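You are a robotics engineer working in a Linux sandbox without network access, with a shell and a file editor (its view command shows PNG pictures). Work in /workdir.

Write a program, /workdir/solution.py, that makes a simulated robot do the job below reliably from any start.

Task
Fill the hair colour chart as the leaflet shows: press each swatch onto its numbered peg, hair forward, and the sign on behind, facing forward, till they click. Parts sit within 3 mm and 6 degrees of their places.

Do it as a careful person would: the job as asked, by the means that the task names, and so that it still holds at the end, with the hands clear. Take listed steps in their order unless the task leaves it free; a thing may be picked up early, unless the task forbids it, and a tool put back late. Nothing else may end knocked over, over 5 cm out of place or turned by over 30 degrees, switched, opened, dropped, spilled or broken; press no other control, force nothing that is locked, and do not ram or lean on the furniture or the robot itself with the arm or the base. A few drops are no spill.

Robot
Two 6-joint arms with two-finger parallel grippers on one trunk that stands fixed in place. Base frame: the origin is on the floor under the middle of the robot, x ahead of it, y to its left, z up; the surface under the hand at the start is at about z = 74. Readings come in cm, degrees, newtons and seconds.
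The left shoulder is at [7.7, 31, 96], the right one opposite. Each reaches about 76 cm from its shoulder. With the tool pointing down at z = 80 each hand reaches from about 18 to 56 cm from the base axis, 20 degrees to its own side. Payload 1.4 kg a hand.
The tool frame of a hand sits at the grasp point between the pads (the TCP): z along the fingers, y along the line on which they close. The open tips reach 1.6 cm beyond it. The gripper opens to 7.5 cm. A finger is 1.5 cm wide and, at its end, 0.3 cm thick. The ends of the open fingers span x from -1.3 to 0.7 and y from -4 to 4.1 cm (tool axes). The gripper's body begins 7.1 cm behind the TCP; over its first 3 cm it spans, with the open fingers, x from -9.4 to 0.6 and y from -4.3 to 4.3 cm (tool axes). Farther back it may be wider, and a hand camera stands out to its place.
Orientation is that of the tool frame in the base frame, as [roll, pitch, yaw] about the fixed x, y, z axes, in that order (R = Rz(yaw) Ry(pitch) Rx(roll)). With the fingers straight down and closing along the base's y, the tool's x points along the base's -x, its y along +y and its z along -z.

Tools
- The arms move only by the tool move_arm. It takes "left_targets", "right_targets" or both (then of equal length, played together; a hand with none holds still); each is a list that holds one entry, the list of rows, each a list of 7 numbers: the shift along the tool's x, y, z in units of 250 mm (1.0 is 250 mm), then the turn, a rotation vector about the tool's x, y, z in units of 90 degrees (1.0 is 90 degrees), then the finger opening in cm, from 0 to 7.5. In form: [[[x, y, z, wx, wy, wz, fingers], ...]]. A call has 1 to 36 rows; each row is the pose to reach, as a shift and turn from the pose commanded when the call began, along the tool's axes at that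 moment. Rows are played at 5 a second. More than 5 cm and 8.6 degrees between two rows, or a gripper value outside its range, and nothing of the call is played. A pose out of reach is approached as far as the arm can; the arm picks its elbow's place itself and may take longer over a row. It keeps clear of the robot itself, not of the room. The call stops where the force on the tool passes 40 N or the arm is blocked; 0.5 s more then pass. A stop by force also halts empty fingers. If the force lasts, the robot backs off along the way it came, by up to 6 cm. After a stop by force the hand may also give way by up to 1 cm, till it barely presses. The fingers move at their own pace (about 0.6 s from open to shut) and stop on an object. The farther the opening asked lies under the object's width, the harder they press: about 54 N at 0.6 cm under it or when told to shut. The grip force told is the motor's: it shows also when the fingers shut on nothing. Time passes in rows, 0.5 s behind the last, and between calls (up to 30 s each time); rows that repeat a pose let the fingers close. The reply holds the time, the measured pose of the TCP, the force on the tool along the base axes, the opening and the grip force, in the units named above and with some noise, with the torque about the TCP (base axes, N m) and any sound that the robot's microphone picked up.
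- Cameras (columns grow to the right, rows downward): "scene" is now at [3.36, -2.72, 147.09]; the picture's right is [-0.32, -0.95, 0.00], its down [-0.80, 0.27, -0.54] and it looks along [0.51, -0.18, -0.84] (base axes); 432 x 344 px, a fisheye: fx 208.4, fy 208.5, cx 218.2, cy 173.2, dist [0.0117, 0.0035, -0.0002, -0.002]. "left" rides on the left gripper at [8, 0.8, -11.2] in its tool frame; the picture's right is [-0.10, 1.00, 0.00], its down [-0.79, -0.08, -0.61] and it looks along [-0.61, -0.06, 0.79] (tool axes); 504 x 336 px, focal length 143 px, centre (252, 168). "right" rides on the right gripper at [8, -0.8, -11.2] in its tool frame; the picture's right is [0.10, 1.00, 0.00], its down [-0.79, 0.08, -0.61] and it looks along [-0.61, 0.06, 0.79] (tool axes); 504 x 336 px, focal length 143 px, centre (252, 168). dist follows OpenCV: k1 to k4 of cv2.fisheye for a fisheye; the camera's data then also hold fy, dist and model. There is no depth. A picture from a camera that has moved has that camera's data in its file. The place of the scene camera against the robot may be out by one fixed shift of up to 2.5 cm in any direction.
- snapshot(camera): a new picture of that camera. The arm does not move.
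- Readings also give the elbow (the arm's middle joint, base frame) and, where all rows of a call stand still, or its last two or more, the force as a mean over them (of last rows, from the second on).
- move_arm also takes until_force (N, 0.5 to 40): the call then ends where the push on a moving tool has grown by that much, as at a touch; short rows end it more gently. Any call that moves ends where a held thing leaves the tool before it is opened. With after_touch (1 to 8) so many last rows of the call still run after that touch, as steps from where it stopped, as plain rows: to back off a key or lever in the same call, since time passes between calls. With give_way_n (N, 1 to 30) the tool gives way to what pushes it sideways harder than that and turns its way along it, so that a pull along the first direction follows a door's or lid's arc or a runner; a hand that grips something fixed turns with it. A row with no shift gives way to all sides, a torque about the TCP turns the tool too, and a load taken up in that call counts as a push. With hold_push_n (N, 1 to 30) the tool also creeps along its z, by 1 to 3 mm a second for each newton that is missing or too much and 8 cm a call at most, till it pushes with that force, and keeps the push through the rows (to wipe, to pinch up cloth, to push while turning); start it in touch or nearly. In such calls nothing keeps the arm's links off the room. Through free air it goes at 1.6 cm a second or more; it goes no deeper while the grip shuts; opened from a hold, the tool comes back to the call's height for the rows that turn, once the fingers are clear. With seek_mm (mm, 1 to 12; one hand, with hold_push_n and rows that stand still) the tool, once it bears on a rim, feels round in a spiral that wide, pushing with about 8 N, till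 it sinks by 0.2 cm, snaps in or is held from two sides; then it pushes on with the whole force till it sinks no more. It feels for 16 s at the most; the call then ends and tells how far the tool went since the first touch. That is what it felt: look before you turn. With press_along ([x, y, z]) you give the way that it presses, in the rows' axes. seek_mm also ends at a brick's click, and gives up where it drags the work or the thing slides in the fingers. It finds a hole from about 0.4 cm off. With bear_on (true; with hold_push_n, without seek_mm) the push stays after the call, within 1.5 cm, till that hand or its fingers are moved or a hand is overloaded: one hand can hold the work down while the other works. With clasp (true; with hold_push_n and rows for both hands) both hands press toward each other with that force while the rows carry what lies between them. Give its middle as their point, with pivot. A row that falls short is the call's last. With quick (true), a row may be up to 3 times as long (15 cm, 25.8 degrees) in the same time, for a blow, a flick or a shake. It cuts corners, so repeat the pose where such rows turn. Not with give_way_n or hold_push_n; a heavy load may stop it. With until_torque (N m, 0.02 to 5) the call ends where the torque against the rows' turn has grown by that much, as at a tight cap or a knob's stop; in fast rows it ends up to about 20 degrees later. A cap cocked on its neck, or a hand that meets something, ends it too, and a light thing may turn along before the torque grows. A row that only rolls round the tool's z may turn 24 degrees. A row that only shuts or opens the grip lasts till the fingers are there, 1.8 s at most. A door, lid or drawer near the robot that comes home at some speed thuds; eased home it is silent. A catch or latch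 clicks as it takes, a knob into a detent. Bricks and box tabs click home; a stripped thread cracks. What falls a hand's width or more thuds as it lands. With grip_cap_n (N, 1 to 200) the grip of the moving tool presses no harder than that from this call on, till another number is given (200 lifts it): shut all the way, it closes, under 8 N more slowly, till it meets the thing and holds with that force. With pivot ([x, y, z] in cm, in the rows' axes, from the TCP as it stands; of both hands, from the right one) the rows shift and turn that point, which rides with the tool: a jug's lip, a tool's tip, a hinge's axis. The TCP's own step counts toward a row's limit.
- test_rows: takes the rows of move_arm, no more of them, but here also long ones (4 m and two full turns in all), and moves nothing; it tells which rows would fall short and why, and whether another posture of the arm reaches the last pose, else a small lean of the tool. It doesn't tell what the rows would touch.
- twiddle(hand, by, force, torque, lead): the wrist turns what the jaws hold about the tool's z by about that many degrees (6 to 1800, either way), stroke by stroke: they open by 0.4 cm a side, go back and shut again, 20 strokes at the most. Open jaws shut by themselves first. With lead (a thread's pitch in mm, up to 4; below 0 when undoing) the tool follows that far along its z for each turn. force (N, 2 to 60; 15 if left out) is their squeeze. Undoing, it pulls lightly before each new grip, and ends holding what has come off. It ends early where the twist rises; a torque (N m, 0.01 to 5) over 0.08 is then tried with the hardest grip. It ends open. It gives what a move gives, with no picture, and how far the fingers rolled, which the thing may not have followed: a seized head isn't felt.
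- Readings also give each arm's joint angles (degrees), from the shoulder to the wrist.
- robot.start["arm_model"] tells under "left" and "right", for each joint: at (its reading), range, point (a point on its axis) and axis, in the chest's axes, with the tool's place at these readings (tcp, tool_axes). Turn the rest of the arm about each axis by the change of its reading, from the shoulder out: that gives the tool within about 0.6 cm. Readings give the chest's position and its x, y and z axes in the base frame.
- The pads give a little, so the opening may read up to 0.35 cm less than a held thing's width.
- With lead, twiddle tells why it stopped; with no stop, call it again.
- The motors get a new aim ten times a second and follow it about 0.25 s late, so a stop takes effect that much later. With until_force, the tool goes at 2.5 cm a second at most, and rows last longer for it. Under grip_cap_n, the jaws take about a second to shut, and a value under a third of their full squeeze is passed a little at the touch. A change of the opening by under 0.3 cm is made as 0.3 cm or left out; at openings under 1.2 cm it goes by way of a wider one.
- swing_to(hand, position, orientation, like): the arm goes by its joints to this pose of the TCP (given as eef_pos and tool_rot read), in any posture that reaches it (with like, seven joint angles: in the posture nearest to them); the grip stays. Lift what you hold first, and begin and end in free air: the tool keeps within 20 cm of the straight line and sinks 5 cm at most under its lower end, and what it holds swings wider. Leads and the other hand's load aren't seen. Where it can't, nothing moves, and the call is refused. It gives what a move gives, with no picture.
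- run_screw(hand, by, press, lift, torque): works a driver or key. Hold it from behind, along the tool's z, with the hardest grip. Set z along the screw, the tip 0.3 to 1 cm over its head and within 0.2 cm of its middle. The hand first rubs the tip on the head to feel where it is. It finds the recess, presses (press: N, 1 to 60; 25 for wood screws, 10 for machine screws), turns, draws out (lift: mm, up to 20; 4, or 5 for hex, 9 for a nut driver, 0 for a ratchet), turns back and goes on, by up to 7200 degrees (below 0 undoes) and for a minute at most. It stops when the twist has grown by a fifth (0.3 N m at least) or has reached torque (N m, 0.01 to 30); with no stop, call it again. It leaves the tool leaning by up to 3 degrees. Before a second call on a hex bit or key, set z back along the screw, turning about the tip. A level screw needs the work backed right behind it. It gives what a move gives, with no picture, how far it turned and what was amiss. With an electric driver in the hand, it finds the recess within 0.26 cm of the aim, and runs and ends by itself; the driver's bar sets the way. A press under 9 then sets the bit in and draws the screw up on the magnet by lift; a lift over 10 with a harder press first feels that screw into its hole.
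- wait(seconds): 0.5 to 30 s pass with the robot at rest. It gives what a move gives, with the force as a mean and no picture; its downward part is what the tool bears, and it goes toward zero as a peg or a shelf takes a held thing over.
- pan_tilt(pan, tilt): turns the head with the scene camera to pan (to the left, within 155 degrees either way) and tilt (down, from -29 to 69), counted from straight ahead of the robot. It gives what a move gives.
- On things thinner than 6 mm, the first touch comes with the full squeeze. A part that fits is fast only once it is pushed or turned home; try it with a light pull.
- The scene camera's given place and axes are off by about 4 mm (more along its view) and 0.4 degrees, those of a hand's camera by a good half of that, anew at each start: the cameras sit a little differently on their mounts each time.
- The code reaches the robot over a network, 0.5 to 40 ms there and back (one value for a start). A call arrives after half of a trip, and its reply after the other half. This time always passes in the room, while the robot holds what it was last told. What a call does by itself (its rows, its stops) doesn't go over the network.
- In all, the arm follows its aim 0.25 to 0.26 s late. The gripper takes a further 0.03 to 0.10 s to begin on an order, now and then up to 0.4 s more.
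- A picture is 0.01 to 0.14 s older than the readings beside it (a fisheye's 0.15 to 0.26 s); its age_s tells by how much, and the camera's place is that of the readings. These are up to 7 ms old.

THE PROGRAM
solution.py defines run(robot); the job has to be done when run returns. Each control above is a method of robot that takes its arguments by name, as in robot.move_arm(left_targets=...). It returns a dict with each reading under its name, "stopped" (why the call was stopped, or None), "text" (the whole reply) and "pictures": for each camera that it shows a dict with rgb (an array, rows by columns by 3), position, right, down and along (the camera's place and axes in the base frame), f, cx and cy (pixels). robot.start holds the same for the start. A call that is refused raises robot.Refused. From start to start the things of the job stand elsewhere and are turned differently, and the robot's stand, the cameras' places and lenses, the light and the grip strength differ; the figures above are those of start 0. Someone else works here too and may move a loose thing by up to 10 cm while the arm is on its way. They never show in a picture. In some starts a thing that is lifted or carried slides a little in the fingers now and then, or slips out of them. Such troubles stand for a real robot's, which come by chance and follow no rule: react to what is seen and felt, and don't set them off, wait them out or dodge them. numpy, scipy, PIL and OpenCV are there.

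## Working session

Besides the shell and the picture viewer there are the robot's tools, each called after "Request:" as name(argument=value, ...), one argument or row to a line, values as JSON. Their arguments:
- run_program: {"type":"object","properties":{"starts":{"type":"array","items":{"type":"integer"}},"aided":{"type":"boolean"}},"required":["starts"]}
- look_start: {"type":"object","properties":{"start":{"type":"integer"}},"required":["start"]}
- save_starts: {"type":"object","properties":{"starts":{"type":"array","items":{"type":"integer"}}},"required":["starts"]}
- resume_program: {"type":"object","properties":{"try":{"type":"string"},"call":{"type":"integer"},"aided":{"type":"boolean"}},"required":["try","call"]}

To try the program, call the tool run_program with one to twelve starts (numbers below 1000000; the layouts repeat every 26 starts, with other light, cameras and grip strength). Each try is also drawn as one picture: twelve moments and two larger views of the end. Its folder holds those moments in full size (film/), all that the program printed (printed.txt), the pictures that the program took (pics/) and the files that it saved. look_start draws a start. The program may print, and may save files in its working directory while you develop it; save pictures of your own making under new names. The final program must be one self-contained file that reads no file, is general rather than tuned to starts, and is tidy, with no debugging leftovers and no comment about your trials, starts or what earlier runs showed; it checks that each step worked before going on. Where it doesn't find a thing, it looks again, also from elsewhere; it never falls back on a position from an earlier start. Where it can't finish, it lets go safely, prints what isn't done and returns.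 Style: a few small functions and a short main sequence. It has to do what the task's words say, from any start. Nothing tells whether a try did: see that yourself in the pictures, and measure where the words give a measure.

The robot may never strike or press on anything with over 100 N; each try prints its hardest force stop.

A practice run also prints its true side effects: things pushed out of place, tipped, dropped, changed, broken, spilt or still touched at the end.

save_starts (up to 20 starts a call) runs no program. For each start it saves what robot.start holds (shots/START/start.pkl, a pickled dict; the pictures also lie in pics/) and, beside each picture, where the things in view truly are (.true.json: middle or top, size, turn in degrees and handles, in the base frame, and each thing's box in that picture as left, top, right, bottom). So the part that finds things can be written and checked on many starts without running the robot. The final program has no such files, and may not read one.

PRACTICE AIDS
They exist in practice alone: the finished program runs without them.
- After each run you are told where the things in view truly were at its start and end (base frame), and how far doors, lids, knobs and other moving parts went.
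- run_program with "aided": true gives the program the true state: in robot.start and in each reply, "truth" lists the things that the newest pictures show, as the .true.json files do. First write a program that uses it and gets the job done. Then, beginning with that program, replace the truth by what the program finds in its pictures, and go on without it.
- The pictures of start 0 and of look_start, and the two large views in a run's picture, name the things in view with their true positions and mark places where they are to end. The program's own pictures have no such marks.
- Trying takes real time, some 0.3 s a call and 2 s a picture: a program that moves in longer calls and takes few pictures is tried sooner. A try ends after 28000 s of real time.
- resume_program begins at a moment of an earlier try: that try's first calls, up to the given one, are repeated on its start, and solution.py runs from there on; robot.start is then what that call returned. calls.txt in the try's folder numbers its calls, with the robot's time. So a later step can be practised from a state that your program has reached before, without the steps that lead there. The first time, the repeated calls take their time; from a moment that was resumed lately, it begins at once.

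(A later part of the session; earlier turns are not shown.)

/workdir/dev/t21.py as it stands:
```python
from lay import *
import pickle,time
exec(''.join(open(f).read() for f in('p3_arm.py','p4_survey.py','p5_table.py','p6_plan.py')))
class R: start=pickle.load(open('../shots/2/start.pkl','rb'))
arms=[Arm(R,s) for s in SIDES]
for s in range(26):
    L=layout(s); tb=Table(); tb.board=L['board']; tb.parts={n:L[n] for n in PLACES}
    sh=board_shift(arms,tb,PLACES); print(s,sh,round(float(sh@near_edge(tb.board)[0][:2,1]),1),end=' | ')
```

```bash
cd /workdir/dev; cat p6_plan.py; cat ex10.py; cat hook.py; cat lg.py; cat mk.sh
```

```text
# ---------------------------------------------------------------- choosing grasps
# A grasp is the tool's pose in a part's frame. Tilting the hand about its closing line gives reach.
# For taking up only, it may also lean or be skewed: the part then turns into line with the pads.

DOWN = pose((0, 180, 0))
Grip = namedtuple("Grip", "along flip tilt lean skew side", defaults=(0, 0, 0))       # side: of a fallen sign, the upper one
SWATCH_GRIPS = [Grip(0, flip, tilt) for flip in (0, 180) for tilt in (-25, -15, -5, 5, 15, 25, 30, 35, 40)]
SIGN_GRIPS = [Grip(along, flip, tilt) for along in (-6, -2.5, 0, 2.5, 6) for flip in (0, 180) for tilt in (-20, 0, 15, 30)]
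SWATCH_SLANTS = [(lean, skew) for lean in span(24, 8) for skew in span(20, 10)]
SIGN_SLANTS = [(lean, 0) for lean in span(60, 5) if abs(lean) not in (5, 10)]
OPENING = {False: 4.4, True: 2.6}       # on the way to a swatch, to the sign
WIDTH = {False: CLIP_SIZE[0], True: SIGN_PANEL[1]}
PINCH_HEIGHT = {False: 1.1, True: SIGN_HEIGHT - 1.5}
TRUNK_CLEARANCE = 19.5                  # the gripper stays this far ahead of the base
STAGING_SPOTS = at(*grid(np.arange(27, 57, 3), span(42, 3), [TABLE_Z], np.arange(0, 360, 30)).T)
# A fallen swatch stood on the tip of its hair, leaning so that it comes down the right way up.
TOPPLING = {posture: at(0, HAIR_END, 0.9) @ pose((lean, 0, 0)) @ pose((0, roll, 0)) @ at(0, -HAIR_END, -0.9)
            for posture, lean, roll in ((ON_SIDE, 65, 90), (UPSIDE_DOWN, 70 + HAIR_DROOP, 180))}


def attitude(grip, yaw):
    return at(yaw=yaw + grip.skew) @ pose((grip.lean, 0, 0)) @ at(yaw=grip.flip) @ pose((0, -grip.tilt, 0)) @ DOWN


def hook(grip, tipped):
    """Tool pose and opening with the far pad over the top edge of the sign, which has tipped that far."""
    side, slant = np.sign(grip.lean), np.radians(abs(grip.lean) - tipped)
    overhang = min(1.8, 2.6 / (np.tan(slant) + 1e-6))
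    opening = SIGN_PANEL[1] / np.cos(slant) + overhang * np.tan(slant) + 0.8
    heel = at(grip.along, -side * SIGN_FOOT[1] / 2) @ pose((side * tipped, 0, 0))
    edge = carry(heel, (0, side * (SIGN_FOOT[1] + SIGN_PANEL[1]) / 2, SIGN_HEIGHT))
    tips = edge + carry(pose((grip.lean, 0, 0)), (0, side * (0.15 - opening / 2), -overhang))
    return at(*tips) @ attitude(grip, 0) @ at(z=-1.6), opening


def grasp(name, grip):
    """Tool pose and opening with which the hand arrives at a part."""
    if grip.side:
        depth = 0.8 + 0.6 * np.tan(np.radians(abs(grip.lean))) - 0.006 * abs(grip.tilt)
        foot = at(grip.along, grip.side * (SIGN_FOOT[1] / 2 - depth), SIGN_FOOT[2] / 2) @ pose((-90 * grip.side, 0, 0))
        return foot @ attitude(grip, 0) @ at(z=-1.6), SIGN_FOOT[2] + 1.8
    if name == SIGN and grip.lean:
        return hook(grip, 0)
    if name == SIGN:
        return at(grip.along, 0, SIGN_HEIGHT - 2.4) @ attitude(grip, 0) @ at(z=-1.6), OPENING[True]
    R = attitude(grip, 90)
    lowest = carry(R, grid((-0.55, 0.6), (-2, 2), [1.6]))[:, 2].min()
    x, y, _ = carry(R, (-0.1, 0, 1))
    return at(-x, -y, (0.2 if grip.lean else 0.45) - lowest) @ R, OPENING[False]


def gripper_points(opening):
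    """Points on the fingers, the gripper's body and its camera, in the tool frame."""
    fingers = [(x, side * (opening / 2 + y), z) for side in (-1, 1) for far, thick, z in
               ((-0.55, 0.3, 1.6), (-1.7, 0.55, 0), (-2.8, 0.85, -1.5), (-4.3, 1.7, -3.5)) for x in (far, 0.6) for y in (0, thick)]
    return np.vstack([fingers, grid((-9.4, -4.4, 0.6), (-4.5, 0, 4.5), [-7.1]), grid([-9.4, 0.6], (-5.5, 5.5), [-10]),
                      grid([9.7], span(3, 1.5), [-9.9]), grid([6.3, 11], (-3, 3), [-12.5]), grid([-4.4], (-4, 4), (-16, -21))])


def part_points(name):
    """Points all over a part's underside."""
    if name == SIGN:
        return grid(span(8.5, 1.06), (-1.1, 1.1), [0])
    return np.vstack([grid(span(1.3, 1.3), (-0.9, 0.9), [0]), hair_hull(name)[::2]])


def effort(arm, tools, opening, heights, spare=1.5):
    """A cost for each tool pose: it grows near joint limits and obstacles, and is infinite beyond."""
    margin = joint_margin(arm.joints_for(tools))
    costs, reached = np.full(margin.shape, np.inf), margin > spare
    points = carry(tools[reached], gripper_points(opening))
    room = np.minimum(clearance(heights, points), points[..., 0].min(-1) - TRUNK_CLEARANCE)
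    costs[reached] = np.where(room > -1.8, 0.8 * np.clip(1 - margin[reached] / 12, 0, 1) + 2 * np.clip(0.15 - room, 0, 2), np.inf)
    return costs


def awkwardness(name, grip):
    return 0.5 * ((grip.tilt - 5) / 35) ** 2 + 0.01 * grip.along ** 2 + abs(grip.skew) / 25 + abs(grip.lean) / (30 if name == SIGN else 16)


def seating_effort(arm, name, places, grasps, heights):
    """Cost of pressing a part home with each grasp; the sign must be held between its pegs."""
    tools = places[..., None, :, :] @ grasps
    costs = sum(effort(arm, at(z=z) @ tools, WIDTH[name == SIGN] + 0.9, heights) for z in (0, 1.4)) / 2
    tilt, reach = np.degrees(np.arccos(-grasps[:, 2, 2])), np.linalg.norm((tools - arm.home)[..., :2, 3], axis=-1)
    weakness = 0.8 * (tilt / 40) ** 3 + 0.1 * np.clip(reach - 54, 0, None)
    return np.where(np.abs(carry(grasps, [(0, 0, 1.6)])[:, 0, 0]) < 3.2, costs + weakness, np.inf)


class Route:
    """The cheapest ways for one part to its place, if need be by way of free spots on the table.

    For a fallen swatch they end where it is turned over.
    """

    def __init__(self, arms, table, name, posture=UPRIGHT):
        self.arms, self.name, self.posture = arms, name, posture
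        self.place, self.heights = table.place(name), table.heights(but=name)
        self.grips = SIGN_GRIPS if name == SIGN else SWATCH_GRIPS
        self.grasps = np.array([grasp(name, grip)[0] for grip in self.grips])
        taken = cv2.dilate(np.uint8((self.heights > TABLE_Z) | table.foreign), disk(3.5 if posture == UPRIGHT else 8))
        self.spots = STAGING_SPOTS[clearance(TABLE_Z + taken, carry(STAGING_SPOTS, part_points(name))) > -0.5]
        self.unease = np.tile([awkwardness(name, grip) for grip in self.grips], len(arms))
        handling = np.hstack([self.handling_effort(arm, self.spots, self.grasps) for arm in arms])
        self.from_hand = last = np.hstack([self.last_effort(arm, self.grasps) for arm in arms])
        for _ in range(3):
            self.from_spot = 1.2 + (handling + self.unease + self.from_hand).min(1)
            self.from_hand = np.minimum(last, (handling + self.from_spot[:, None]).min(0, initial=np.inf))

    def handling_effort(self, arm, poses, grasps, spare=9):
        return effort(arm, poses[:, None] @ grasps, OPENING[self.name == SIGN], self.heights, spare)

    def toppling_effort(self, arm, grasps):
        """For each spot and grasp: the cost of standing the swatch on its hair so that it falls there."""
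        landing = self.handling_effort(arm, self.spots, self.grasps).min(1) + 0.02 * np.abs(self.spots[:, 0, 3] - 38)
        return landing[:, None] + self.handling_effort(arm, self.spots @ TOPPLING[self.posture], grasps, spare=3)

    def last_effort(self, arm, grasps):
        if self.posture in TOPPLING:
            return self.toppling_effort(arm, grasps).min(0, initial=np.inf)
        return seating_effort(arm, self.name, self.place, grasps, self.heights)

    def first_grasp(self, T):
        """The arm and grip with which to take the part from T."""
        slants, best = SIGN_SLANTS if self.name == SIGN else SWATCH_SLANTS, (np.inf, None, None)
        for (arm, grip), onward in zip(itertools.product(self.arms, self.grips), self.from_hand):
            if onward < best[0]:
                grips = [grip._replace(lean=lean, skew=skew) for lean, skew in slants]
                tools, openings = zip(*(grasp(self.name, grip) for grip in grips))
                costs = onward + effort(arm, T @ np.array(tools), min(openings), self.heights) + [awkwardness(self.name, g) for g in grips]
                best = min(best, (costs.min(), arm, grips[np.argmin(costs)]), key=lambda option: option[0])
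        if best[1] is None:
            raise Setback(f"no grasp brings the {self.name} to its place")
        return best[1:]

    def next_spot(self, arm, must_rest=False):
        """Where to set down what the arm holds, or None if it can go straight to the route's end."""
        grasps = inv(arm.held)[None]
        way = np.linalg.norm(self.spots[:, :2, 3] - self.place[:2, 3], axis=1)
        costs = self.handling_effort(arm, self.spots, grasps)[:, 0] + np.minimum(self.from_spot, 50) + 0.004 * way
        last = np.inf if must_rest else self.last_effort(arm, grasps)[0]
        if min(last, costs.min()) == np.inf:
            raise Setback(f"there is no room for the {self.name}")
        return None if last < costs.min() + 0.5 else self.spots[np.argmin(costs)]

    def toppling_spot(self, arm):
        return self.spots[np.argmin(self.toppling_effort(arm, inv(arm.held)[None]))]

    def meeting(self, giver):
        """Where one arm holds the fallen sign upright in the air, and the arm and grip that take it over."""
        poses = at(z=10) @ STAGING_SPOTS
        taking = np.hstack([self.handling_effort(arm, poses, self.grasps) + 50 * (arm is giver) for arm in self.arms])
        giving = self.handling_effort(giver, poses, inv(giver.held)[None], spare=3)
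        crossing = 1 + SIDES[giver.side] * (poses @ inv(giver.held))[:, 1:2, 2]        # it should point away from its own side
        costs = giving + 2 * crossing + 0.03 * np.abs(poses[:, 1:2, 3]) + taking + 2 * self.unease + self.from_hand
        if costs.min() > 50:
            raise Setback("the hands cannot meet to right the sign")
        spot, arm, grip = np.unravel_index(np.argmin(costs), (len(poses), len(self.arms), len(self.grips)))
        return poses[spot], self.arms[arm], self.grips[grip]


def fallen_sign_grasp(arms, table):
    """The arm and grip with which to take the fallen sign by its foot."""
    T, heights = table.parts[SIGN], table.heights(but=SIGN)
    side = np.sign(T[2, 1])
    grips = [grip._replace(along=along, lean=-side * lean, side=side)
             for grip in SWATCH_GRIPS for along, lean in grid(span(6, 2), np.arange(0, 41, 10))]
    tools, openings = zip(*(grasp(SIGN, grip) for grip in grips))
    unease = [awkwardness(SIGN, grip) + abs(grip.along) / 4 for grip in grips]
    costs = np.array([effort(arm, T @ np.array(tools), openings[0], heights) + unease for arm in arms])
    if costs.min() == np.inf:
        raise Setback("the fallen sign is out of reach")
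    return arms[costs.argmin() // len(grips)], grips[costs.argmin() % len(grips)]


def near_edge(board):
    """The middle of the board's edge that faces the robot, with x pointing across the board; and its length."""
    facing = round(-yaw_of(board) / 90)
    depth, width = BOARD_SIZE[:2][::(-1) ** abs(facing)]
    return board @ at(yaw=90 * facing) @ at(-depth / 2, 0, -BOARD_SIZE[2]), width


def board_shift(arms, table, names):
    """The least shift of the board that brings these parts' places well within reach."""
    shifts = grid(np.arange(0, -16, -1), span(8, 1))
    boards, bare = at(*shifts.T) @ table.board, np.full(table.foreign.shape, TABLE_Z)
    costs = 0.25 * np.linalg.norm(shifts, axis=1) + (1 + 3 * table.pulls) * shifts.any(1)
    costs += np.clip(np.abs(shifts @ near_edge(table.board)[0][:2, 1]) - 2.5, 0, None)       # it is pushed back square to that edge
    for name in names:
        grasps = np.array([grasp(name, grip)[0] for grip in (SIGN_GRIPS if name == SIGN else SWATCH_GRIPS)])
        efforts = np.hstack([seating_effort(arm, name, boards @ at(*PLACES[name]), grasps, bare) for arm in arms]).min(1)
        costs += 4 * np.clip(efforts - 0.5, 0, 10)
    loose = np.vstack([carry(T, part_points(name)) for name, T in table.parts.items() if table.postures[name] != STRANDED] + [np.zeros((1, 3))])
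    intrusion = (np.divide(BOARD_SIZE[:2], 2) + 0.3 - np.abs(carry(inv(boards), loose)[..., :2])).min(-1).max(-1)
    overhang = 20 - carry(boards, corners((0, 0, 0), BOARD_SIZE))[..., 0].min(-1)
    return shifts[np.argmin(costs + 2 * np.clip(intrusion, 0, 3) + 2 * np.clip(overhang, 0, None))]
def run(robot):
    arms, table = [Arm(robot, side) for side in SIDES], Table()
    persist(robot, arms, table, lambda: get_ready(robot, arms, table), 4)
    persist(robot, arms, table, lambda: fetch(robot, arms, table, 'black') or True, 1)
    persist(robot, arms, table, lambda: tidy_up(arms, table), 5)


# ---- dev only
import pickle, time, traceback, os, sys
np.set_printoptions(precision=2, suppress=True, linewidth=190)
LOG = []; VIEWS = []; RB = [None]; TR = open('trace.txt', 'w', buffering=1)
def tr(*a): print(RB[0].n, *a, file=TR)
class Logged:
    def __init__(s, robot): s.robot = robot; s.start = robot.start; s.Refused = robot.Refused; s.truth = robot.start.get('truth'); s.n = 0
    def __getattr__(s, name):
        def call(**kw):
            r = getattr(s.robot, name)(**kw); s.n += 1
            if r.get('truth'): s.truth = list({**{t['name']: t for t in s.truth or []}, **{t['name']: t for t in r['truth']}}.values())
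            LOG.append((name, kw, {k: v for k, v in r.items() if k not in ('pictures', 'truth')}))
            if r.get('heard') or r.get('stopped'): tr('   HEARD', r.get('heard'), r.get('stopped'))
            return r
        return call
def thing(robot, name):
    return [t for t in robot.truth if name in t['name']][0]
def true_of(robot, name):
    t = thing(robot, name); T = at(*t['centre'], t['yaw'])
    return T @ (at(0, 0, .3) if name == 'board' else at(0, 0, -3.4) if name == 'sign' else at(0, 2.82, -.9))
def truly(name, rel=None):
    R = RB[0]
    try: T = true_of(R, name); B = true_of(R, 'board') @ at(*PLACES[name]) if rel else np.eye(4); return f"true{to_vector(inv(B) @ T)[[3, 4, 5, 2]]} tilt {thing(R, name)['tilt']}"
    except Exception: return ''
_look = Arm.look
def look(self, masked=True):
    v = _look(self, masked); f = sys._getframe(1); fn = f.f_code.co_name
    if fn == 'wrapped': fn = '?'
    VIEWS.append(dict(n=RB[0].n, side=self.side, camera=v.camera, tool=self.tool, opening=self.opening, load=self.load, held=self.held, by=fn, name=f.f_locals.get('name'), truth=RB[0].truth, q=self.q, trusted=self.trusted,
                      board=TB[0].board if TB else None, parts=dict(TB[0].parts) if TB else {}, filled=list(TB[0].filled) if TB else []))
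    return v
Arm.look = look
TB = []; _ti = Table.__init__
def ti(self): _ti(self); TB.append(self)
Table.__init__ = ti
FITS = []; _fit = View.fit
def fit(self, *a, **k): f = _fit(self, *a, **k); FITS.append(f); return f
View.fit = fit
def last(): return f'share {FITS[-1].share:.2f}/{FITS[-1].count}'
def wrap(name, before=None, after=None):
    f = globals().get(name)
    def wrapped(*a, **k):
        s = before(*a, **k) if before else None
        try: r = f(*a, **k)
        except Setback as e:
            if not hasattr(e, 'seen'): e.seen = 1; tr('  SETBACK in', name, e, last() if FITS else '')
            raise
        if after: after(r, s, *a, **k)
        return r
    if f: globals()[name] = wrapped
def rel(arm, place): return to_vector(inv(place) @ arm.tool @ arm.held)
wrap('calibrate', None, lambda r, s, arm, t: tr('calib', arm.side, arm.error))
wrap('look_over', None, lambda r, s, robot, arms, t, *a: tr('survey', t.board[:2, 3], round(yaw_of(t.board)), 'missing', [n for n in PLACES if n not in t.parts and n not in t.filled], 'tilted', [(x['name'][:6], x['centre'], x['tilt']) for x in robot.truth or [] if x.get('tilt', 0) > 4], 'off',
     [n for n in t.parts if robot.truth and any(n in x['name'] for x in robot.truth) and not np.less(gap(inv(t.board) @ t.parts[n], inv(true_of(robot, 'board')) @ true_of(robot, n)), (1.2, 15)).all()]))
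wrap('pick', lambda arm, t, n, g: tr('PICK', n, arm.side, tuple(map(int, g))), lambda r, s, arm, t, n, g: tr(' held', arm.opening, to_vector(grasp(n, g._replace(lean=0, skew=0))[0] @ arm.held)) if arm.load else tr(' not taken'))
wrap('find_part', lambda arm, t, n: t.parts[n], lambda r, s, arm, t, n: tr(' part', [f'{x.share:.2f}/{x.count}' for x in FITS[-3:]], to_vector(inv(s) @ t.parts[n])[2:], 'POSTURE%d' % t.postures[n] if t.postures[n] else '', truly(n) if t.postures[n] else ''))
wrap('check_part', None, lambda r, s, arm, n, T, p: tr(' part2', last(), to_vector(inv(T) @ r)[2:]))
wrap('see_load', lambda arm, *a, **k: arm.held, lambda r, s, arm, *a, **k: tr(' load', last(), to_vector(inv(s) @ arm.held), arm.opening, '' if arm.trusted else 'SLID'))
wrap('see_place', None, lambda r, s, arm, *a, **k: tr(' place', last(), rel(arm, r), truly(arm.load, 1)))
wrap('drop_onto_peg', lambda *a: RB[0].n, lambda r, s, arm, place, *a: tr(' DROP', r, 'calls', RB[0].n - s, rel(arm, place)))
wrap('press', lambda *a: RB[0].n, lambda r, s, arm, place, *a: tr(' PRESS', arm.clicks, 'calls', RB[0].n - s, rel(arm, place)))
wrap('topple', lambda arm, t, T: tr('ROLL', arm.load, arm.posture, T[:3, 3], round(yaw_of(T)), arm.joints_for(T @ TOPPLING[arm.posture] @ inv(arm.held)).round()))
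wrap('hand_over', lambda arm, t, T, other, g: tr('ROLL handover', T[:3, 3], round(yaw_of(T)), arm.joints_for(T @ inv(arm.held)).round(), other.joints_for(T @ grasp(SIGN, g)[0]).round()))
wrap('seat', lambda arm, t: tr('SEAT', arm.load))
wrap('set_down', lambda arm, t, spot: tr('STAGE', arm.load, spot[:2, 3], round(yaw_of(spot))))
for _n in ('pull_board', 'push_board_back'): wrap(_n, lambda arms, t, *a: tr('BOARD pulled', (t.board - t.home)[:2, 3].round(1), round(yaw_of(inv(t.home) @ t.board)), *a))
_mt = cv2.matchTemplate
def mt(*a):
    r = _mt(*a); tr('  match', round(float(r[12:17].max()), 2), 'best', round(float(r.max()), 2), int(r.argmax()) - 14); return r
cv2.matchTemplate = mt
wrap('advance'); wrap('get_ready')
_run = run
def run(robot):
    RB[0] = Logged(robot)
    try: _run(RB[0])
    finally: pickle.dump(LOG, open('log.pkl', 'wb')); pickle.dump(VIEWS, open('views.pkl', 'wb'))
_print = print
def print(*a, **k):
    if 'file' in k or not str(a[0]).startswith('Looking'): _print(*a, **k)
    else: tr('!!', *a)
import pickle,sys,numpy as np
np.set_printoptions(precision=1, suppress=True, linewidth=190)
L=pickle.load(open(f'/workdir/runs/{sys.argv[1]}/log.pkl','rb'))
for i in range(int(sys.argv[2])-1,int(sys.argv[3])):
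    n,kw,r=L[i]
    if n!='move_arm': print(i+1,n); continue
    k=list(kw)[0]; s=k.split('_')[0]; rows=np.array(kw[k][0]); f=lambda v:' '.join(f'{x:.1f}' for x in v)
    print(i+1,s[0],len(rows),f(rows[-1,:6]*[25,25,25,90,90,90]),'| q',f(np.delete(r[s+'_joint angles'],2)),'| p',f(r[s+'_eef_pos']),'| F',f(r[s+'_force']),r[s+'_width'],r.get('heard') or '',(r['stopped'] or '')[17:])
#!/bin/bash
cd /workdir/dev; cat "$@" > ../solution.py
```

```bash
cd /workdir/dev; python3 lg.py 034_start21 715 760
```

```text
715 r 2 0.4 0.2 2.2 -0.6 -0.0 -0.0 | q 33.1 22.6 125.3 30.7 76.3 -80.4 | p 31.3 -13.8 78.2 | F -0.8 0.0 1.4 0.0  
716 r 2 0.6 0.0 1.9 0.0 0.3 0.6 | q 33.4 26.0 126.3 26.3 76.3 -80.2 | p 31.3 -13.7 76.2 | F 0.2 -0.8 1.2 0.0  
717 l 3 -1.6 3.8 -1.1 -4.7 -1.9 1.0 | q 44.7 29.2 122.1 21.1 72.4 -18.8 | p 25.4 5.7 76.4 | F -6.5 -1.1 -1.2 0.0  
718 r 3 -0.3 -5.8 -1.4 7.9 -0.4 -2.7 | q 32.8 27.6 122.6 27.4 76.1 -80.8 | p 33.0 -12.9 76.5 | F -5.9 -2.3 -0.3 0.0  
719 l 2 -0.2 1.7 -0.3 -0.3 -0.3 0.1 | q 42.9 30.6 120.3 23.3 69.1 -20.5 | p 25.6 5.7 76.4 | F -9.0 -3.3 -1.2 0.0  
720 r 2 0.3 -1.4 0.2 -0.3 0.4 0.1 | q 32.6 30.1 118.2 32.8 75.9 -80.9 | p 33.1 -12.9 76.6 | F -8.3 -1.0 2.7 0.0  
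721 l 2 -1.1 1.1 -0.8 -2.6 -2.3 0.8 | q 42.5 30.5 120.2 23.5 69.0 -20.9 | p 25.8 5.8 76.5 | F -9.4 -5.0 -1.7 0.0  
722 r 2 -0.1 -1.5 -0.2 2.7 -0.2 -0.8 | q 32.5 30.5 117.6 33.2 75.8 -81.0 | p 33.3 -12.8 76.6 | F -8.9 -2.1 3.2 0.0  
723 l 2 -0.1 0.7 0.0 -1.1 -0.2 0.1 | q 42.2 30.4 119.6 24.4 69.4 -21.3 | p 26.0 6.0 76.7 | F -8.9 -3.2 4.3 0.0  
724 r 2 -0.1 -1.2 -0.2 2.0 -0.0 -0.7 | q 32.4 30.7 117.0 33.5 75.9 -81.2 | p 33.5 -12.7 76.6 | F -10.3 -2.8 4.5 0.0  
725 l 2 0.2 0.8 0.4 -0.8 0.4 -0.0 | q 41.5 30.5 119.3 24.9 69.2 -21.7 | p 26.3 6.1 76.8 | F -11.3 -3.0 1.9 0.0  
726 r 2 -0.1 -1.3 -0.2 2.1 -0.0 -0.7 | q 32.3 30.9 116.5 33.5 75.9 -81.1 | p 33.8 -12.6 76.7 | F -11.4 -3.8 4.1 0.0  
727 l 2 -0.3 0.9 -0.1 -1.2 -0.5 0.2 | q 40.7 30.6 118.4 25.9 69.7 -22.2 | p 26.9 6.4 77.0 | F -11.8 -1.3 5.8 0.0  
728 r 2 -0.0 -1.3 -0.2 2.0 -0.0 -0.7 | q 32.1 31.3 115.5 33.4 76.2 -81.2 | p 34.4 -12.4 76.8 | F -10.7 -4.8 6.0 0.0  
729 l 2 -0.1 0.7 -0.1 -0.1 -0.1 0.1 | q 39.7 31.2 117.1 26.3 69.4 -23.4 | p 27.8 6.4 77.0 | F -9.9 -2.9 5.1 0.0  
730 r 2 0.1 -0.6 0.1 -0.0 -0.1 -0.0 | q 31.7 32.2 113.5 33.7 76.5 -81.6 | p 35.5 -12.2 76.9 | F -10.6 -5.0 3.6 0.0  
731 l 2 -0.1 1.1 -0.1 -0.3 -0.2 0.1 | q 38.2 31.6 116.1 25.8 69.6 -24.9 | p 29.2 6.6 77.0 | F -9.3 -2.7 2.3 0.0  
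732 r 2 0.0 -0.7 0.3 -0.4 -0.4 0.1 | q 31.6 33.8 110.6 34.4 76.2 -81.7 | p 36.5 -11.5 76.9 | F -10.3 -4.6 5.7 0.0  
733 l 2 0.2 1.2 -0.1 0.3 0.6 -0.0 | q 36.3 32.7 114.2 28.0 69.3 -26.6 | p 30.1 7.2 77.1 | F -9.7 -1.9 3.1 0.0  
734 r 2 0.3 -1.0 0.2 -0.5 0.5 0.1 | q 31.3 35.9 106.8 35.8 76.1 -82.4 | p 37.8 -10.9 76.9 | F -10.7 -3.3 2.7 0.0  
735 l 2 -0.1 1.5 -0.1 -0.4 -0.2 0.2 | q 34.6 33.8 112.2 29.5 69.3 -28.5 | p 31.2 7.8 77.1 | F -9.2 -3.1 2.7 0.0  
736 r 2 0.2 -1.0 0.3 -0.4 0.3 0.1 | q 31.1 38.0 103.1 37.9 76.1 -82.6 | p 38.8 -10.5 76.9 | F -11.1 -3.9 2.3 0.0  
737 l 2 -0.0 1.2 -0.1 0.0 -0.0 0.1 | q 31.6 34.6 108.9 28.8 73.7 -31.2 | p 35.2 9.1 77.3 | F -6.0 -0.3 2.1 0.0 pop 
738 r 2 0.1 -1.3 0.2 0.2 0.0 -0.1 | q 30.9 39.9 99.6 40.9 76.0 -82.6 | p 39.3 -10.3 76.9 | F -12.4 -4.4 2.8 0.0  
739 l 2 0.3 1.0 0.1 2.7 0.6 -0.3 | q 30.8 36.4 105.7 33.4 71.3 -32.8 | p 35.0 9.1 77.4 | F -10.2 -2.3 3.4 0.0  
740 r 3 0.2 -3.9 -0.2 3.6 0.1 -1.2 | q 30.2 43.9 92.5 45.6 76.1 -83.2 | p 40.8 -10.0 76.8 | F -13.4 -5.3 1.0 0.0 snap 
741 l 2 0.1 0.4 0.1 -1.1 -0.3 0.2 | q 29.8 36.7 105.4 30.5 73.2 -34.1 | p 37.0 9.4 77.2 | F -7.1 -0.2 4.2 0.0  
742 r 2 -0.3 0.6 0.3 -1.1 -0.2 0.1 | q 30.2 44.1 92.2 43.8 76.2 -83.5 | p 41.6 -9.6 76.8 | F -10.1 -5.2 1.4 0.0  
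743 l 1 0.4 -2.6 -0.4 4.7 1.6 -1.3 | q 29.9 36.6 105.4 30.7 72.8 -34.1 | p 36.8 9.3 77.3 | F -0.4 -0.6 -0.1 0.0  
744 r 4 -0.0 9.2 0.0 -18.2 0.1 6.2 | q 30.4 44.1 92.4 44.4 76.1 -83.4 | p 41.2 -9.6 76.7 | F -0.2 -0.5 -0.1 0.0  
745 l 3 -1.6 -1.9 -4.2 -0.1 -0.6 0.3 | q 31.3 30.5 104.6 37.3 72.8 -32.9 | p 35.8 8.8 81.4 | F 1.1 -1.8 -1.7 0.0  
746 r 3 -1.3 1.8 -4.1 -0.9 0.0 0.0 | q 30.5 37.7 93.6 49.7 76.1 -83.4 | p 40.2 -10.1 80.7 | F 2.2 0.3 -0.7 0.0  
747 l 31 35.3 3.6 -26.4 -21.0 2.2 -111.2 | q -44.7 10.7 97.7 73.3 89.6 1.5 | p 25.3 48.8 96.0 | F 1.5 0.8 -0.4 0.0  
748 swing_to
749 r 36 22.9 29.8 -20.0 18.5 2.8 156.8 | q -41.0 5.9 102.6 72.8 91.4 2.0 | p 24.6 -46.5 96.3 | F 1.8 -0.7 0.0 0.0  
750 r 1 0.0 -0.0 0.0 0.0 -0.0 0.0 | q -41.0 5.9 102.6 72.8 91.4 2.0 | p 24.6 -46.5 96.3 | F 1.3 -1.2 0.4 0.0  
751 swing_to
752 pan_tilt
753 wait
754 snapshotTraceback (most recent call last):
  File "/workdir/dev/lg.py", line 5, in <module>
    n,kw,r=L[i]
           ~^^^
IndexError: list index out of range
```

```bash
cd /workdir/runs; grep -H HEARD 0[1-3]*/trace.txt | grep -v "HEARD \['snap'\] None\|HEARD snap None" | sed 's/The .* arm//' | awk -F'HEARD' '{print $2}' | cut -c1-50 | sort | uniq -c | sort -rn | head -20; grep -H "pop" 0*/trace.txt | head; grep -c "BOARD" 03[0-4]*/trace.txt | grep -v ":0"
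```

```text
     21  None stopped in row 2 (left hand): the arm was bl
     20  None stopped in row 2 (right hand): the arm was b
     17  None stopped in row 3 (left hand): the arm was bl
      5  None stopped in row 3 (right hand): the held thin
      4  None stopped in row 2 (right hand): the force on 
      3  None stopped in row 2 (left hand): the force on t
      2  None stopped in row 22 (right hand): the held thi
      2  None stopped in row 1 (right hand): the force on 
      1  thud stopped in row 6 (left hand): the held thing
      1  thud stopped in row 29 (left hand): the held thin
      1  thud stopped in row 11 (right hand): the held thi
      1  snap stopped in row 3 (left hand): the arm was bl
      1  snap stopped in row 2 (right hand): the force on 
      1  pop None
      1  None stopped in row 7 (left hand): the held thing
      1  None stopped in row 5 (right hand): the held thin
      1  None stopped in row 5 (left hand): the held thing
      1  None stopped in row 4 (right hand): the force on 
      1  None stopped in row 33 (left hand): the held thin
      1  None stopped in row 3 (left hand): the held thing
034_start21/trace.txt:737    HEARD pop None
030_start20/trace.txt:1
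031_start20/trace.txt:1
034_start20/trace.txt:1
034_start21/trace.txt:3
034_start22/trace.txt:2
034_start23/trace.txt:1
034_start25/trace.txt:2
```

```bash
cd /workdir/dev; grep -n "BOARD\|SETBACK\|!!" ../runs/034_start21/trace.txt; python3 lg.py 034_start21 700 716; python3 t21.py 2>&1 | tail -30
```

```text
5:81 BOARD pulled [0. 0.] 0 [-10.  -1.]
232:702 BOARD pulled [-10.1  -0.9] 3
233:702   SETBACK in push_board_back the board is out of reach share 1.00/87
234:702 !! Looking again: the board is out of reach
236:709 BOARD pulled [-9.6 -2.1] 2
700 l 2 -2.9 -2.8 -4.2 7.3 -5.5 -1.7 | q 30.5 27.4 109.2 36.2 100.6 53.4 | p 36.6 11.5 81.2 | F -1.1 -0.4 3.1 0.44  
701 l 4 -0.2 -0.3 -0.3 0.5 -0.4 -0.1 | q 30.4 27.4 109.2 36.2 100.5 53.4 | p 36.6 11.5 81.2 | F 0.9 -0.6 -0.9 1.55  
702 l 4 -1.5 -0.1 -5.0 0.7 -0.4 -0.4 | q 30.1 22.4 105.1 45.3 100.5 53.3 | p 36.6 11.7 85.7 | F -0.8 -0.5 -0.8 1.55  
703 l 4 0.4 0.3 0.6 -0.6 0.5 0.2 | q 30.1 22.4 105.1 45.3 100.5 53.3 | p 36.6 11.7 85.7 | F -0.4 0.2 -0.4 3.03  
704 l 4 -1.4 -0.0 -5.4 0.6 -0.5 -0.2 | q 30.0 19.1 98.2 55.7 100.5 53.2 | p 36.5 11.8 90.5 | F -1.2 -0.1 -1.5 3.03  
705 l 23 -5.6 38.6 -4.0 -2.1 14.4 -22.3 | q -44.7 10.7 97.4 73.4 89.9 1.4 | p 25.3 48.9 96.1 | F 0.5 -0.6 -0.3 3.03  
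706 swing_to
707 pan_tilt
708 wait
709 snapshot
710 l 34 32.1 -29.2 16.7 21.0 3.9 110.3 | q 46.8 21.2 122.3 27.8 72.7 -16.3 | p 24.1 5.3 80.5 | F 0.2 -0.3 0.3 0.0  
711 l 2 0.8 0.4 2.1 0.3 0.6 0.1 | q 47.1 24.2 123.8 23.2 72.7 -16.5 | p 23.9 5.2 78.5 | F 1.1 -0.4 2.9 0.0  
712 l 2 0.5 0.5 1.8 -0.0 -0.0 -0.6 | q 47.0 28.0 124.1 19.5 72.8 -16.5 | p 24.0 5.2 76.5 | F 1.1 0.2 1.9 0.0  
713 r 36 17.2 28.9 15.9 -17.5 -5.1 -156.7 | q 33.0 19.5 123.5 35.3 76.4 -80.1 | p 31.6 -13.8 80.4 | F 0.6 -0.3 0.3 0.0  
714 r 1 0.0 -0.0 0.0 -0.0 0.0 0.0 | q 33.0 19.5 123.5 35.3 76.4 -80.1 | p 31.6 -13.8 80.3 | F 0.3 -0.8 0.6 0.0  
715 r 2 0.4 0.2 2.2 -0.6 -0.0 -0.0 | q 33.1 22.6 125.3 30.7 76.3 -80.4 | p 31.3 -13.8 78.2 | F -0.8 0.0 1.4 0.0  
716 r 2 0.6 0.0 1.9 0.0 0.3 0.6 | q 33.4 26.0 126.3 26.3 76.3 -80.2 | p 31.3 -13.7 76.2 | F 0.2 -0.8 1.2 0.0  
0 [-9. -1.] 1.4 | 1 [-7. -2.] -1.6 | 2 [-6. -2.] -2.0 | 3 [-8.  3.] 1.7 | 4 [0. 0.] 0.0 | 5 [0. 0.] 0.0 | 6 [-5. -1.] -1.1 | 7 [0. 0.] 0.0 | 8 [-6. -2.] -2.0 | 9 [0. 0.] 0.0 | 10 [-4.  2.] 0.7 | 11 [-1.  2.] 1.9 | 12 [-2.  2.] 1.6 | 13 [0. 0.] 0.0 | 14 [-6. -1.] -1.2 | 15 [-7.  1.] 1.2 | 16 [0. 0.] 0.0 | 17 [-3.  0.] -0.5 | 18 [0. 0.] 0.0 | 19 [0. 0.] 0.0 | 20 [-2.  0.] 0.1 | 21 [-10.  -1.] 2.3 | 22 [-5. -1.] -1.0 | 23 [-2.  0.] -0.2 | 24 [-1. -1.] -0.8 | 25 [-8.  0.] -2.5 | 
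```

```bash
cd /workdir/dev; python3 lg.py 034_start21 84 112 | cut -d'|' -f1,3,4; python3 lg.py 034_start25 84 108 | cut -d'|' -f1,3,4;  grep -n "BOARD" ../runs/034_start2[25]/trace.txt
```

```text
84 snapshot
85 l 2 0.2 -0.5 3.5 1.0 0.2 0.4 | p 39.6 5.9 78.4 | F 0.0 0.5 0.7 2.96  
86 l 1 -0.5 0.1 -1.0 -0.6 -1.4 0.2 | p 39.5 5.8 78.4 | F 3.1 -1.4 -0.9 2.96  
87 l 1 0.4 -0.0 -0.2 -0.3 1.0 0.0 | p 39.3 6.0 78.5 | F 3.0 -1.5 -0.7 2.96  
88 l 1 -0.1 0.2 0.9 0.8 0.3 -0.4 | p 39.4 5.9 78.5 | F -3.0 2.6 0.4 2.96  
89 l 1 0.5 0.0 1.5 -0.3 0.4 -0.1 | p 39.5 5.9 77.3 | F 0.7 -0.6 -0.1 2.96  
90 l 4 -0.4 0.2 -0.7 -0.2 -0.7 -0.1 | p 39.5 5.9 77.3 | F -0.8 1.5 -0.5 1.37  
91 l 3 1.4 -3.8 -0.5 4.0 2.5 -0.6 | p 39.1 5.9 77.3 | F 9.2 1.2 -3.9 1.37  
92 l 2 0.6 -1.3 0.0 2.1 1.2 -0.3 | p 38.9 5.8 77.3 | F 11.2 -0.8 -4.4 1.37  
93 l 2 0.4 -0.8 0.0 1.2 0.8 -0.2 | p 38.5 5.7 77.4 | F 12.0 -0.4 -5.2 1.37  
94 l 2 0.5 -1.0 0.1 1.1 0.8 -0.2 | p 37.9 5.6 77.4 | F 11.5 -0.6 -4.1 1.37  
95 l 2 0.2 -0.5 0.1 -0.0 0.0 0.0 | p 37.3 5.5 77.4 | F 11.6 -0.3 -3.9 1.37  
96 l 2 0.2 -0.5 0.1 -0.0 0.0 0.0 | p 36.8 5.5 77.3 | F 10.9 0.1 -4.9 1.37  
97 l 2 0.5 -1.0 0.1 1.1 0.8 -0.2 | p 36.2 5.4 77.4 | F 12.2 -1.2 -5.3 1.37  
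98 l 2 0.2 -0.6 0.1 -0.0 0.0 0.0 | p 35.5 5.3 77.4 | F 10.8 0.0 -3.9 1.37  
99 l 2 0.2 -0.6 0.1 -0.1 0.0 0.0 | p 34.7 5.3 77.4 | F 10.4 -0.9 -3.9 1.37  
100 l 2 0.2 -0.6 0.1 -0.1 0.0 0.0 | p 34.1 5.1 77.4 | F 11.0 0.2 -3.8 1.37  
101 l 2 0.2 -0.6 0.1 -0.1 0.0 0.0 | p 33.4 5.1 77.4 | F 11.0 -0.5 -4.0 1.37  
102 l 2 0.2 -0.5 0.1 -0.1 0.0 0.0 | p 32.9 5.0 77.4 | F 11.4 -0.9 -2.6 1.37  
103 l 2 0.2 -0.4 0.1 -0.0 -0.0 0.0 | p 32.2 4.9 77.4 | F 10.7 -0.8 -3.0 1.37  
104 l 2 0.2 -0.6 0.1 -0.1 -0.0 0.0 | p 31.7 4.9 77.4 | F 11.3 0.3 -3.7 1.37  
105 l 2 0.2 -0.4 0.1 -0.0 -0.0 0.4 | p 31.1 4.8 77.4 | F 11.5 -0.2 -4.2 1.37  
106 l 2 0.2 -0.6 0.1 -0.1 -0.0 -0.3 | p 30.5 4.7 77.4 | F 11.9 -2.7 -4.6 1.37  
107 l 2 0.2 -0.5 0.1 -0.1 -0.0 0.0 | p 29.9 4.7 77.4 | F 12.0 0.0 -3.4 1.37  
108 l 2 0.1 -0.4 0.1 -0.1 -0.0 0.2 | p 29.1 4.7 77.4 | F 10.4 0.1 -2.0 1.37  
109 l 2 0.1 0.1 0.6 0.3 0.9 0.1 | p 29.1 4.7 77.4 | F 8.0 2.9 0.1 1.37  
110 l 2 0.4 -0.5 0.0 1.1 0.8 -0.3 | p 29.1 4.7 77.4 | F 8.9 1.6 0.4 1.37  
111 l 2 0.2 -0.5 -0.0 1.0 0.6 -0.1 | p 29.1 4.7 77.4 | F 9.7 2.2 -0.2 1.37  
112 l 2 0.5 -0.5 0.0 1.1 0.9 -0.3 | p 28.8 4.7 77.4 | F 9.5 2.0 -0.3 1.37  
84 snapshot
85 l 2 0.0 -0.9 3.8 1.3 -0.0 0.0 | p 38.2 -1.6 78.7 | F 0.7 0.3 2.2 2.98  
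86 l 1 0.2 0.1 1.2 -0.0 0.0 0.4 | p 38.2 -1.6 77.5 | F 0.1 0.9 0.8 2.98  
87 l 1 -0.1 0.4 -0.7 -0.8 0.2 -0.6 | p 38.3 -1.7 77.6 | F -2.0 2.9 0.3 2.98  
88 l 4 -0.0 -0.0 -0.2 -0.1 -0.2 0.2 | p 38.3 -1.7 77.7 | F 0.5 0.0 -0.7 1.38  
89 l 3 -1.8 -3.4 -0.4 3.5 -1.5 0.1 | p 37.9 -1.9 77.7 | F 7.6 1.8 -3.1 1.38  
90 l 2 -0.4 -1.2 0.1 2.0 -0.3 -0.1 | p 37.8 -1.9 77.8 | F 11.6 -0.8 -3.5 1.38  
91 l 2 -0.2 -0.6 0.0 1.1 -0.2 -0.0 | p 37.5 -2.1 77.8 | F 11.8 0.3 -4.1 1.38  
92 l 2 -0.4 -0.8 0.1 1.0 -0.3 -0.0 | p 36.9 -2.2 77.7 | F 9.1 1.4 -3.8 1.38  
93 l 2 -0.2 -0.4 0.1 -0.0 -0.0 0.0 | p 36.6 -2.3 77.8 | F 11.8 0.5 -5.3 1.38  
94 l 2 -0.3 -0.8 0.1 1.0 -0.3 -0.0 | p 35.8 -2.4 77.8 | F 9.9 1.3 -3.5 1.38  
95 l 2 -0.4 -0.7 0.1 -0.1 -0.1 0.0 | p 35.2 -2.6 77.7 | F 10.9 2.7 -4.3 1.38  
96 l 2 -0.3 -0.6 0.1 -0.1 -0.0 0.0 | p 34.5 -2.8 77.8 | F 11.2 0.3 -4.2 1.38  
97 l 2 -0.3 -0.6 0.1 -0.1 -0.1 0.0 | p 33.9 -2.9 77.8 | F 11.5 0.2 -4.7 1.38  
98 l 2 -0.3 -0.5 0.1 -0.0 -0.0 0.0 | p 33.2 -3.1 77.8 | F 13.7 -1.6 -4.3 1.38  
99 l 2 -0.1 -0.1 0.0 -0.0 -0.0 0.0 | p 32.9 -3.1 77.8 | F 10.4 -0.4 -4.1 1.38  
100 l 2 -0.1 -0.5 0.0 1.0 -0.3 -0.2 | p 32.5 -3.2 77.7 | F 8.6 3.4 -4.9 1.38  
101 l 2 1.7 5.2 -0.3 -10.6 3.0 0.4 | p 33.0 -3.1 77.7 | F 2.9 -1.3 -2.0 1.38  
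102 l 4 0.2 0.4 0.0 -0.8 0.3 -0.0 | p 33.0 -3.0 77.7 | F -0.2 -0.3 -0.8 2.98  
103 l 3 -0.4 0.6 -4.8 -0.5 -0.5 -0.2 | p 33.1 -2.9 81.6 | F -1.0 0.2 -0.7 2.98  
104 l 36 45.8 -22.5 -19.8 -7.9 8.9 -148.8 | p 25.1 49.4 95.9 | F 1.0 1.1 0.2 2.98  
105 l 5 0.4 1.2 -0.3 0.0 -0.1 -4.4 | p 23.8 50.0 96.2 | F 1.1 1.8 1.0 2.98  
106 swing_to
107 pan_tilt
108 wait
../runs/034_start22/trace.txt:5:80 BOARD pulled [-0. -0.] 0 [-4. -1.]
../runs/034_start22/trace.txt:219:610 BOARD pulled [-4.4 -1.1] -1
../runs/034_start25/trace.txt:5:80 BOARD pulled [-0. -0.] 0 [-5. -1.]
../runs/034_start25/trace.txt:229:642 BOARD pulled [-5.1 -1.1] 0
```

```bash
cd /workdir/dev; python3 lg.py 034_start22 614 645 2>/dev/null| cut -d'|' -f1,3,4; python3 lg.py 034_start25 646 678 2>/dev/null | cut -d'|' -f1,3,4
```

```text
614 r 23 12.0 23.4 -1.6 -0.7 15.5 0.1 | p 30.9 -15.2 80.5 | F 1.3 1.0 -1.2 0.0  
615 r 2 0.9 0.6 2.5 -1.3 0.9 0.0 | p 30.7 -15.3 78.4 | F -1.6 -0.5 0.7 0.0  
616 r 2 0.6 0.1 1.9 -0.0 0.0 0.0 | p 30.6 -15.3 76.3 | F 0.0 0.3 1.3 0.0  
617 l 3 -1.0 5.4 -1.1 -7.5 -1.6 1.8 | p 32.9 11.1 76.4 | F -7.2 1.2 0.7 0.0  
618 r 3 -1.4 -5.4 -0.9 7.1 -2.5 -1.9 | p 32.5 -15.1 76.5 | F -6.6 -0.6 0.7 0.0  
619 l 2 0.2 1.8 0.1 -0.3 0.0 0.1 | p 33.0 11.2 76.4 | F -9.3 -0.5 2.4 0.0  
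620 r 2 0.2 -1.7 0.2 -0.0 0.2 -0.0 | p 32.6 -15.2 76.5 | F -7.6 0.4 2.3 0.0  
621 l 2 -0.2 1.4 -0.2 -2.8 -0.2 0.7 | p 33.1 11.2 76.4 | F -11.2 -0.2 2.7 0.0  
622 r 2 -0.3 -1.5 -0.2 2.8 -0.3 -0.7 | p 32.7 -15.2 76.5 | F -10.3 0.7 4.1 0.0  
623 l 2 -0.2 1.0 -0.2 -1.8 -0.4 0.5 | p 33.3 11.2 76.4 | F -10.6 0.0 3.1 0.0  
624 r 2 -0.3 -1.0 -0.1 1.9 -0.4 -0.5 | p 32.9 -15.3 76.6 | F -10.0 0.3 4.2 0.0  
625 l 2 -0.2 1.1 -0.2 -1.9 -0.4 0.5 | p 33.7 11.3 76.5 | F -10.7 0.8 4.2 0.0  
626 r 2 -0.2 -1.1 -0.1 1.8 -0.4 -0.5 | p 33.6 -15.4 76.7 | F -9.1 1.0 4.1 0.0  
627 l 2 0.1 0.7 0.1 -0.3 -0.0 0.1 | p 34.6 11.5 76.7 | F -11.8 2.0 3.2 0.0  
628 r 2 0.1 -0.4 0.1 -0.2 0.1 0.0 | p 34.0 -15.4 76.8 | F -11.5 -0.3 4.9 0.0  
629 l 2 0.2 0.4 0.2 0.5 0.1 -0.1 | p 34.7 11.5 76.7 | F -13.2 0.9 3.9 0.0  
630 r 2 0.0 -0.9 0.1 0.6 -0.0 -0.2 | p 34.3 -15.4 76.8 | F -12.7 -0.5 5.0 0.0  
631 l 2 -0.2 1.3 -0.2 -2.1 -0.4 0.5 | p 35.6 11.6 76.8 | F -13.0 2.5 3.9 0.0  
632 r 2 -0.2 -1.0 -0.1 1.6 -0.3 -0.4 | p 35.3 -15.5 77.0 | F -11.8 -0.8 3.9 0.0  
633 l 2 0.2 1.0 0.2 -0.2 0.1 0.1 | p 36.8 11.6 77.0 | F -12.4 1.2 4.3 0.0  
634 r 2 0.1 -0.9 0.2 -0.0 0.1 -0.1 | p 36.1 -15.5 77.1 | F -13.4 -0.6 4.9 0.0  
635 l 2 0.0 -0.0 0.1 0.5 0.1 0.0 | p 36.9 11.6 77.0 | F -12.3 2.7 5.2 0.0  
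636 r 2 -0.0 -0.5 0.0 0.5 -0.1 -0.1 | p 36.5 -15.6 77.2 | F -12.2 -0.3 5.2 0.0  
637 l 2 0.1 0.4 -0.0 -1.2 -0.1 0.3 | p 37.3 11.7 77.0 | F -11.9 0.7 6.7 0.0  
638 r 2 0.1 -0.1 0.0 0.7 0.1 -0.3 | p 37.1 -15.5 77.2 | F -8.6 -0.5 -1.6 0.0  
639 l 3 1.3 -8.1 -0.8 16.4 3.4 -5.0 | p 37.2 11.3 77.0 | F -2.1 0.7 -0.1 0.0  
640 r 3 1.2 7.7 -0.8 -15.6 3.2 4.8 | p 37.0 -15.2 77.2 | F -2.9 0.3 -0.1 0.0  
641 l 3 -1.9 -0.8 -4.2 -0.4 -0.9 0.5 | p 36.1 11.3 81.0 | F 1.1 -0.2 -2.2 0.0  
642 r 3 -1.8 0.7 -4.2 0.3 -0.8 -0.3 | p 36.2 -15.2 81.1 | F 3.0 -0.2 -2.2 0.0  
643 l 33 31.2 -13.8 -25.4 -21.6 7.3 -134.8 | p 23.8 48.8 96.0 | F 0.5 -1.6 -1.8 0.0  
644 swing_to
645 r 32 28.0 11.0 -24.6 22.8 10.6 133.1 | p 23.2 -48.3 96.0 | F 0.3 0.7 -0.9 0.0  
646 l 1 -0.5 0.7 -0.6 -1.1 -0.6 0.6 | p 28.0 13.1 76.3 | F -1.5 1.1 -0.4 0.0  
647 r 35 32.7 29.2 13.8 -27.6 1.7 -114.0 | p 22.1 -4.4 80.5 | F 1.5 0.8 0.0 0.0  
648 r 2 0.9 -0.2 2.1 -0.4 0.6 0.3 | p 21.9 -4.4 78.5 | F 0.8 -0.6 1.6 0.0  
649 r 2 0.6 -0.5 1.8 0.1 -0.0 0.1 | p 21.9 -4.2 76.4 | F 1.3 0.7 1.3 0.0  
650 l 3 -0.4 4.9 -0.4 -6.7 -0.7 2.1 | p 29.6 12.3 76.8 | F -4.7 0.1 3.6 0.0  
651 r 3 -1.5 -3.9 -0.9 5.1 -1.9 -0.9 | p 23.4 -4.8 76.4 | F -7.9 1.0 -1.8 0.0  
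652 l 2 0.3 1.4 0.2 0.2 0.7 -0.1 | p 29.8 12.3 76.8 | F -9.1 1.2 5.0 0.0  
653 r 2 -0.2 -1.8 -0.2 0.5 -0.1 -0.2 | p 23.6 -5.0 76.4 | F -9.6 2.3 -2.4 0.0  
654 l 2 -0.3 1.5 -0.2 -2.7 -0.5 0.8 | p 29.9 12.3 76.8 | F -9.6 2.2 5.9 0.0  
655 r 2 -1.1 -1.1 -0.7 2.6 -2.2 -0.7 | p 23.7 -5.1 76.5 | F -9.1 2.7 1.8 0.0  
656 l 2 -0.2 1.2 -0.2 -2.0 -0.3 0.6 | p 30.0 12.4 76.9 | F -8.4 1.7 7.9 0.0  
657 r 2 0.3 -0.5 0.5 0.7 0.7 0.1 | p 23.8 -5.3 76.5 | F -11.2 2.0 1.2 0.0  
658 l 2 -0.2 1.2 -0.2 -2.0 -0.2 0.6 | p 30.1 12.4 77.0 | F -11.8 3.6 6.6 0.0  
659 r 2 -0.2 -0.7 -0.1 1.2 -0.4 -0.2 | p 24.3 -5.5 76.7 | F -11.1 0.6 1.6 0.0  
660 l 2 -0.2 1.5 -0.2 -2.4 -0.3 0.7 | p 30.5 12.3 77.0 | F -11.8 3.3 7.4 0.0  
661 r 2 -0.2 -0.8 -0.1 1.1 -0.4 -0.2 | p 24.9 -5.7 76.8 | F -8.5 2.2 2.7 0.0  
662 l 2 -0.1 1.6 -0.1 -2.2 -0.2 0.6 | p 31.0 12.2 77.0 | F -13.4 3.6 5.2 0.0  
663 r 2 -0.3 -1.1 -0.1 1.3 -0.5 -0.2 | p 25.5 -6.0 77.0 | F -12.9 -1.2 3.4 0.0  
664 l 2 0.1 0.6 0.1 -0.1 0.0 0.1 | p 31.7 12.0 77.1 | F -14.2 3.6 7.1 0.0  
665 r 2 -0.0 -0.6 -0.0 0.1 0.0 -0.1 | p 26.4 -6.0 77.1 | F -10.0 0.9 4.0 0.0  
666 l 2 0.1 0.8 0.2 -0.2 0.0 0.1 | p 33.0 11.7 77.1 | F -12.7 4.2 4.1 0.0  
667 r 2 0.0 -0.8 -0.0 0.0 0.0 -0.1 | p 28.1 -6.1 77.1 | F -8.0 1.2 2.9 0.0  
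668 l 2 0.1 0.7 0.2 -0.2 0.0 0.1 | p 34.2 11.1 77.1 | F -11.6 4.7 2.5 0.0  
669 r 2 0.3 -0.4 -0.1 -0.5 0.6 0.1 | p 28.7 -6.2 77.2 | F -9.3 0.9 2.1 0.0  
670 l 4 0.7 -9.4 -0.7 18.4 1.9 -6.1 | p 34.2 10.8 77.1 | F 0.6 -0.9 0.5 0.0  
671 r 2 1.7 4.9 -0.5 -10.1 2.8 2.3 | p 28.4 -6.0 77.2 | F -0.7 0.6 1.0 0.0  
672 l 3 -1.7 -0.6 -4.3 -0.8 -0.7 0.6 | p 33.2 11.2 81.0 | F 0.5 0.3 -1.6 0.0  
673 r 3 -1.8 2.1 -4.0 -0.5 -0.8 -0.1 | p 27.3 -5.6 81.2 | F -0.3 -0.8 -1.9 0.0  
674 l 36 29.2 -20.3 -24.3 -22.4 9.4 -152.2 | p 23.7 49.9 96.0 | F 0.0 -0.4 -0.1 0.0  
675 swing_to
676 r 34 33.8 -6.6 -28.4 28.6 0.3 114.1 | p 23.8 -47.2 95.9 | F -1.1 1.4 -0.7 0.0  
677 swing_to
678 pan_tilt
```

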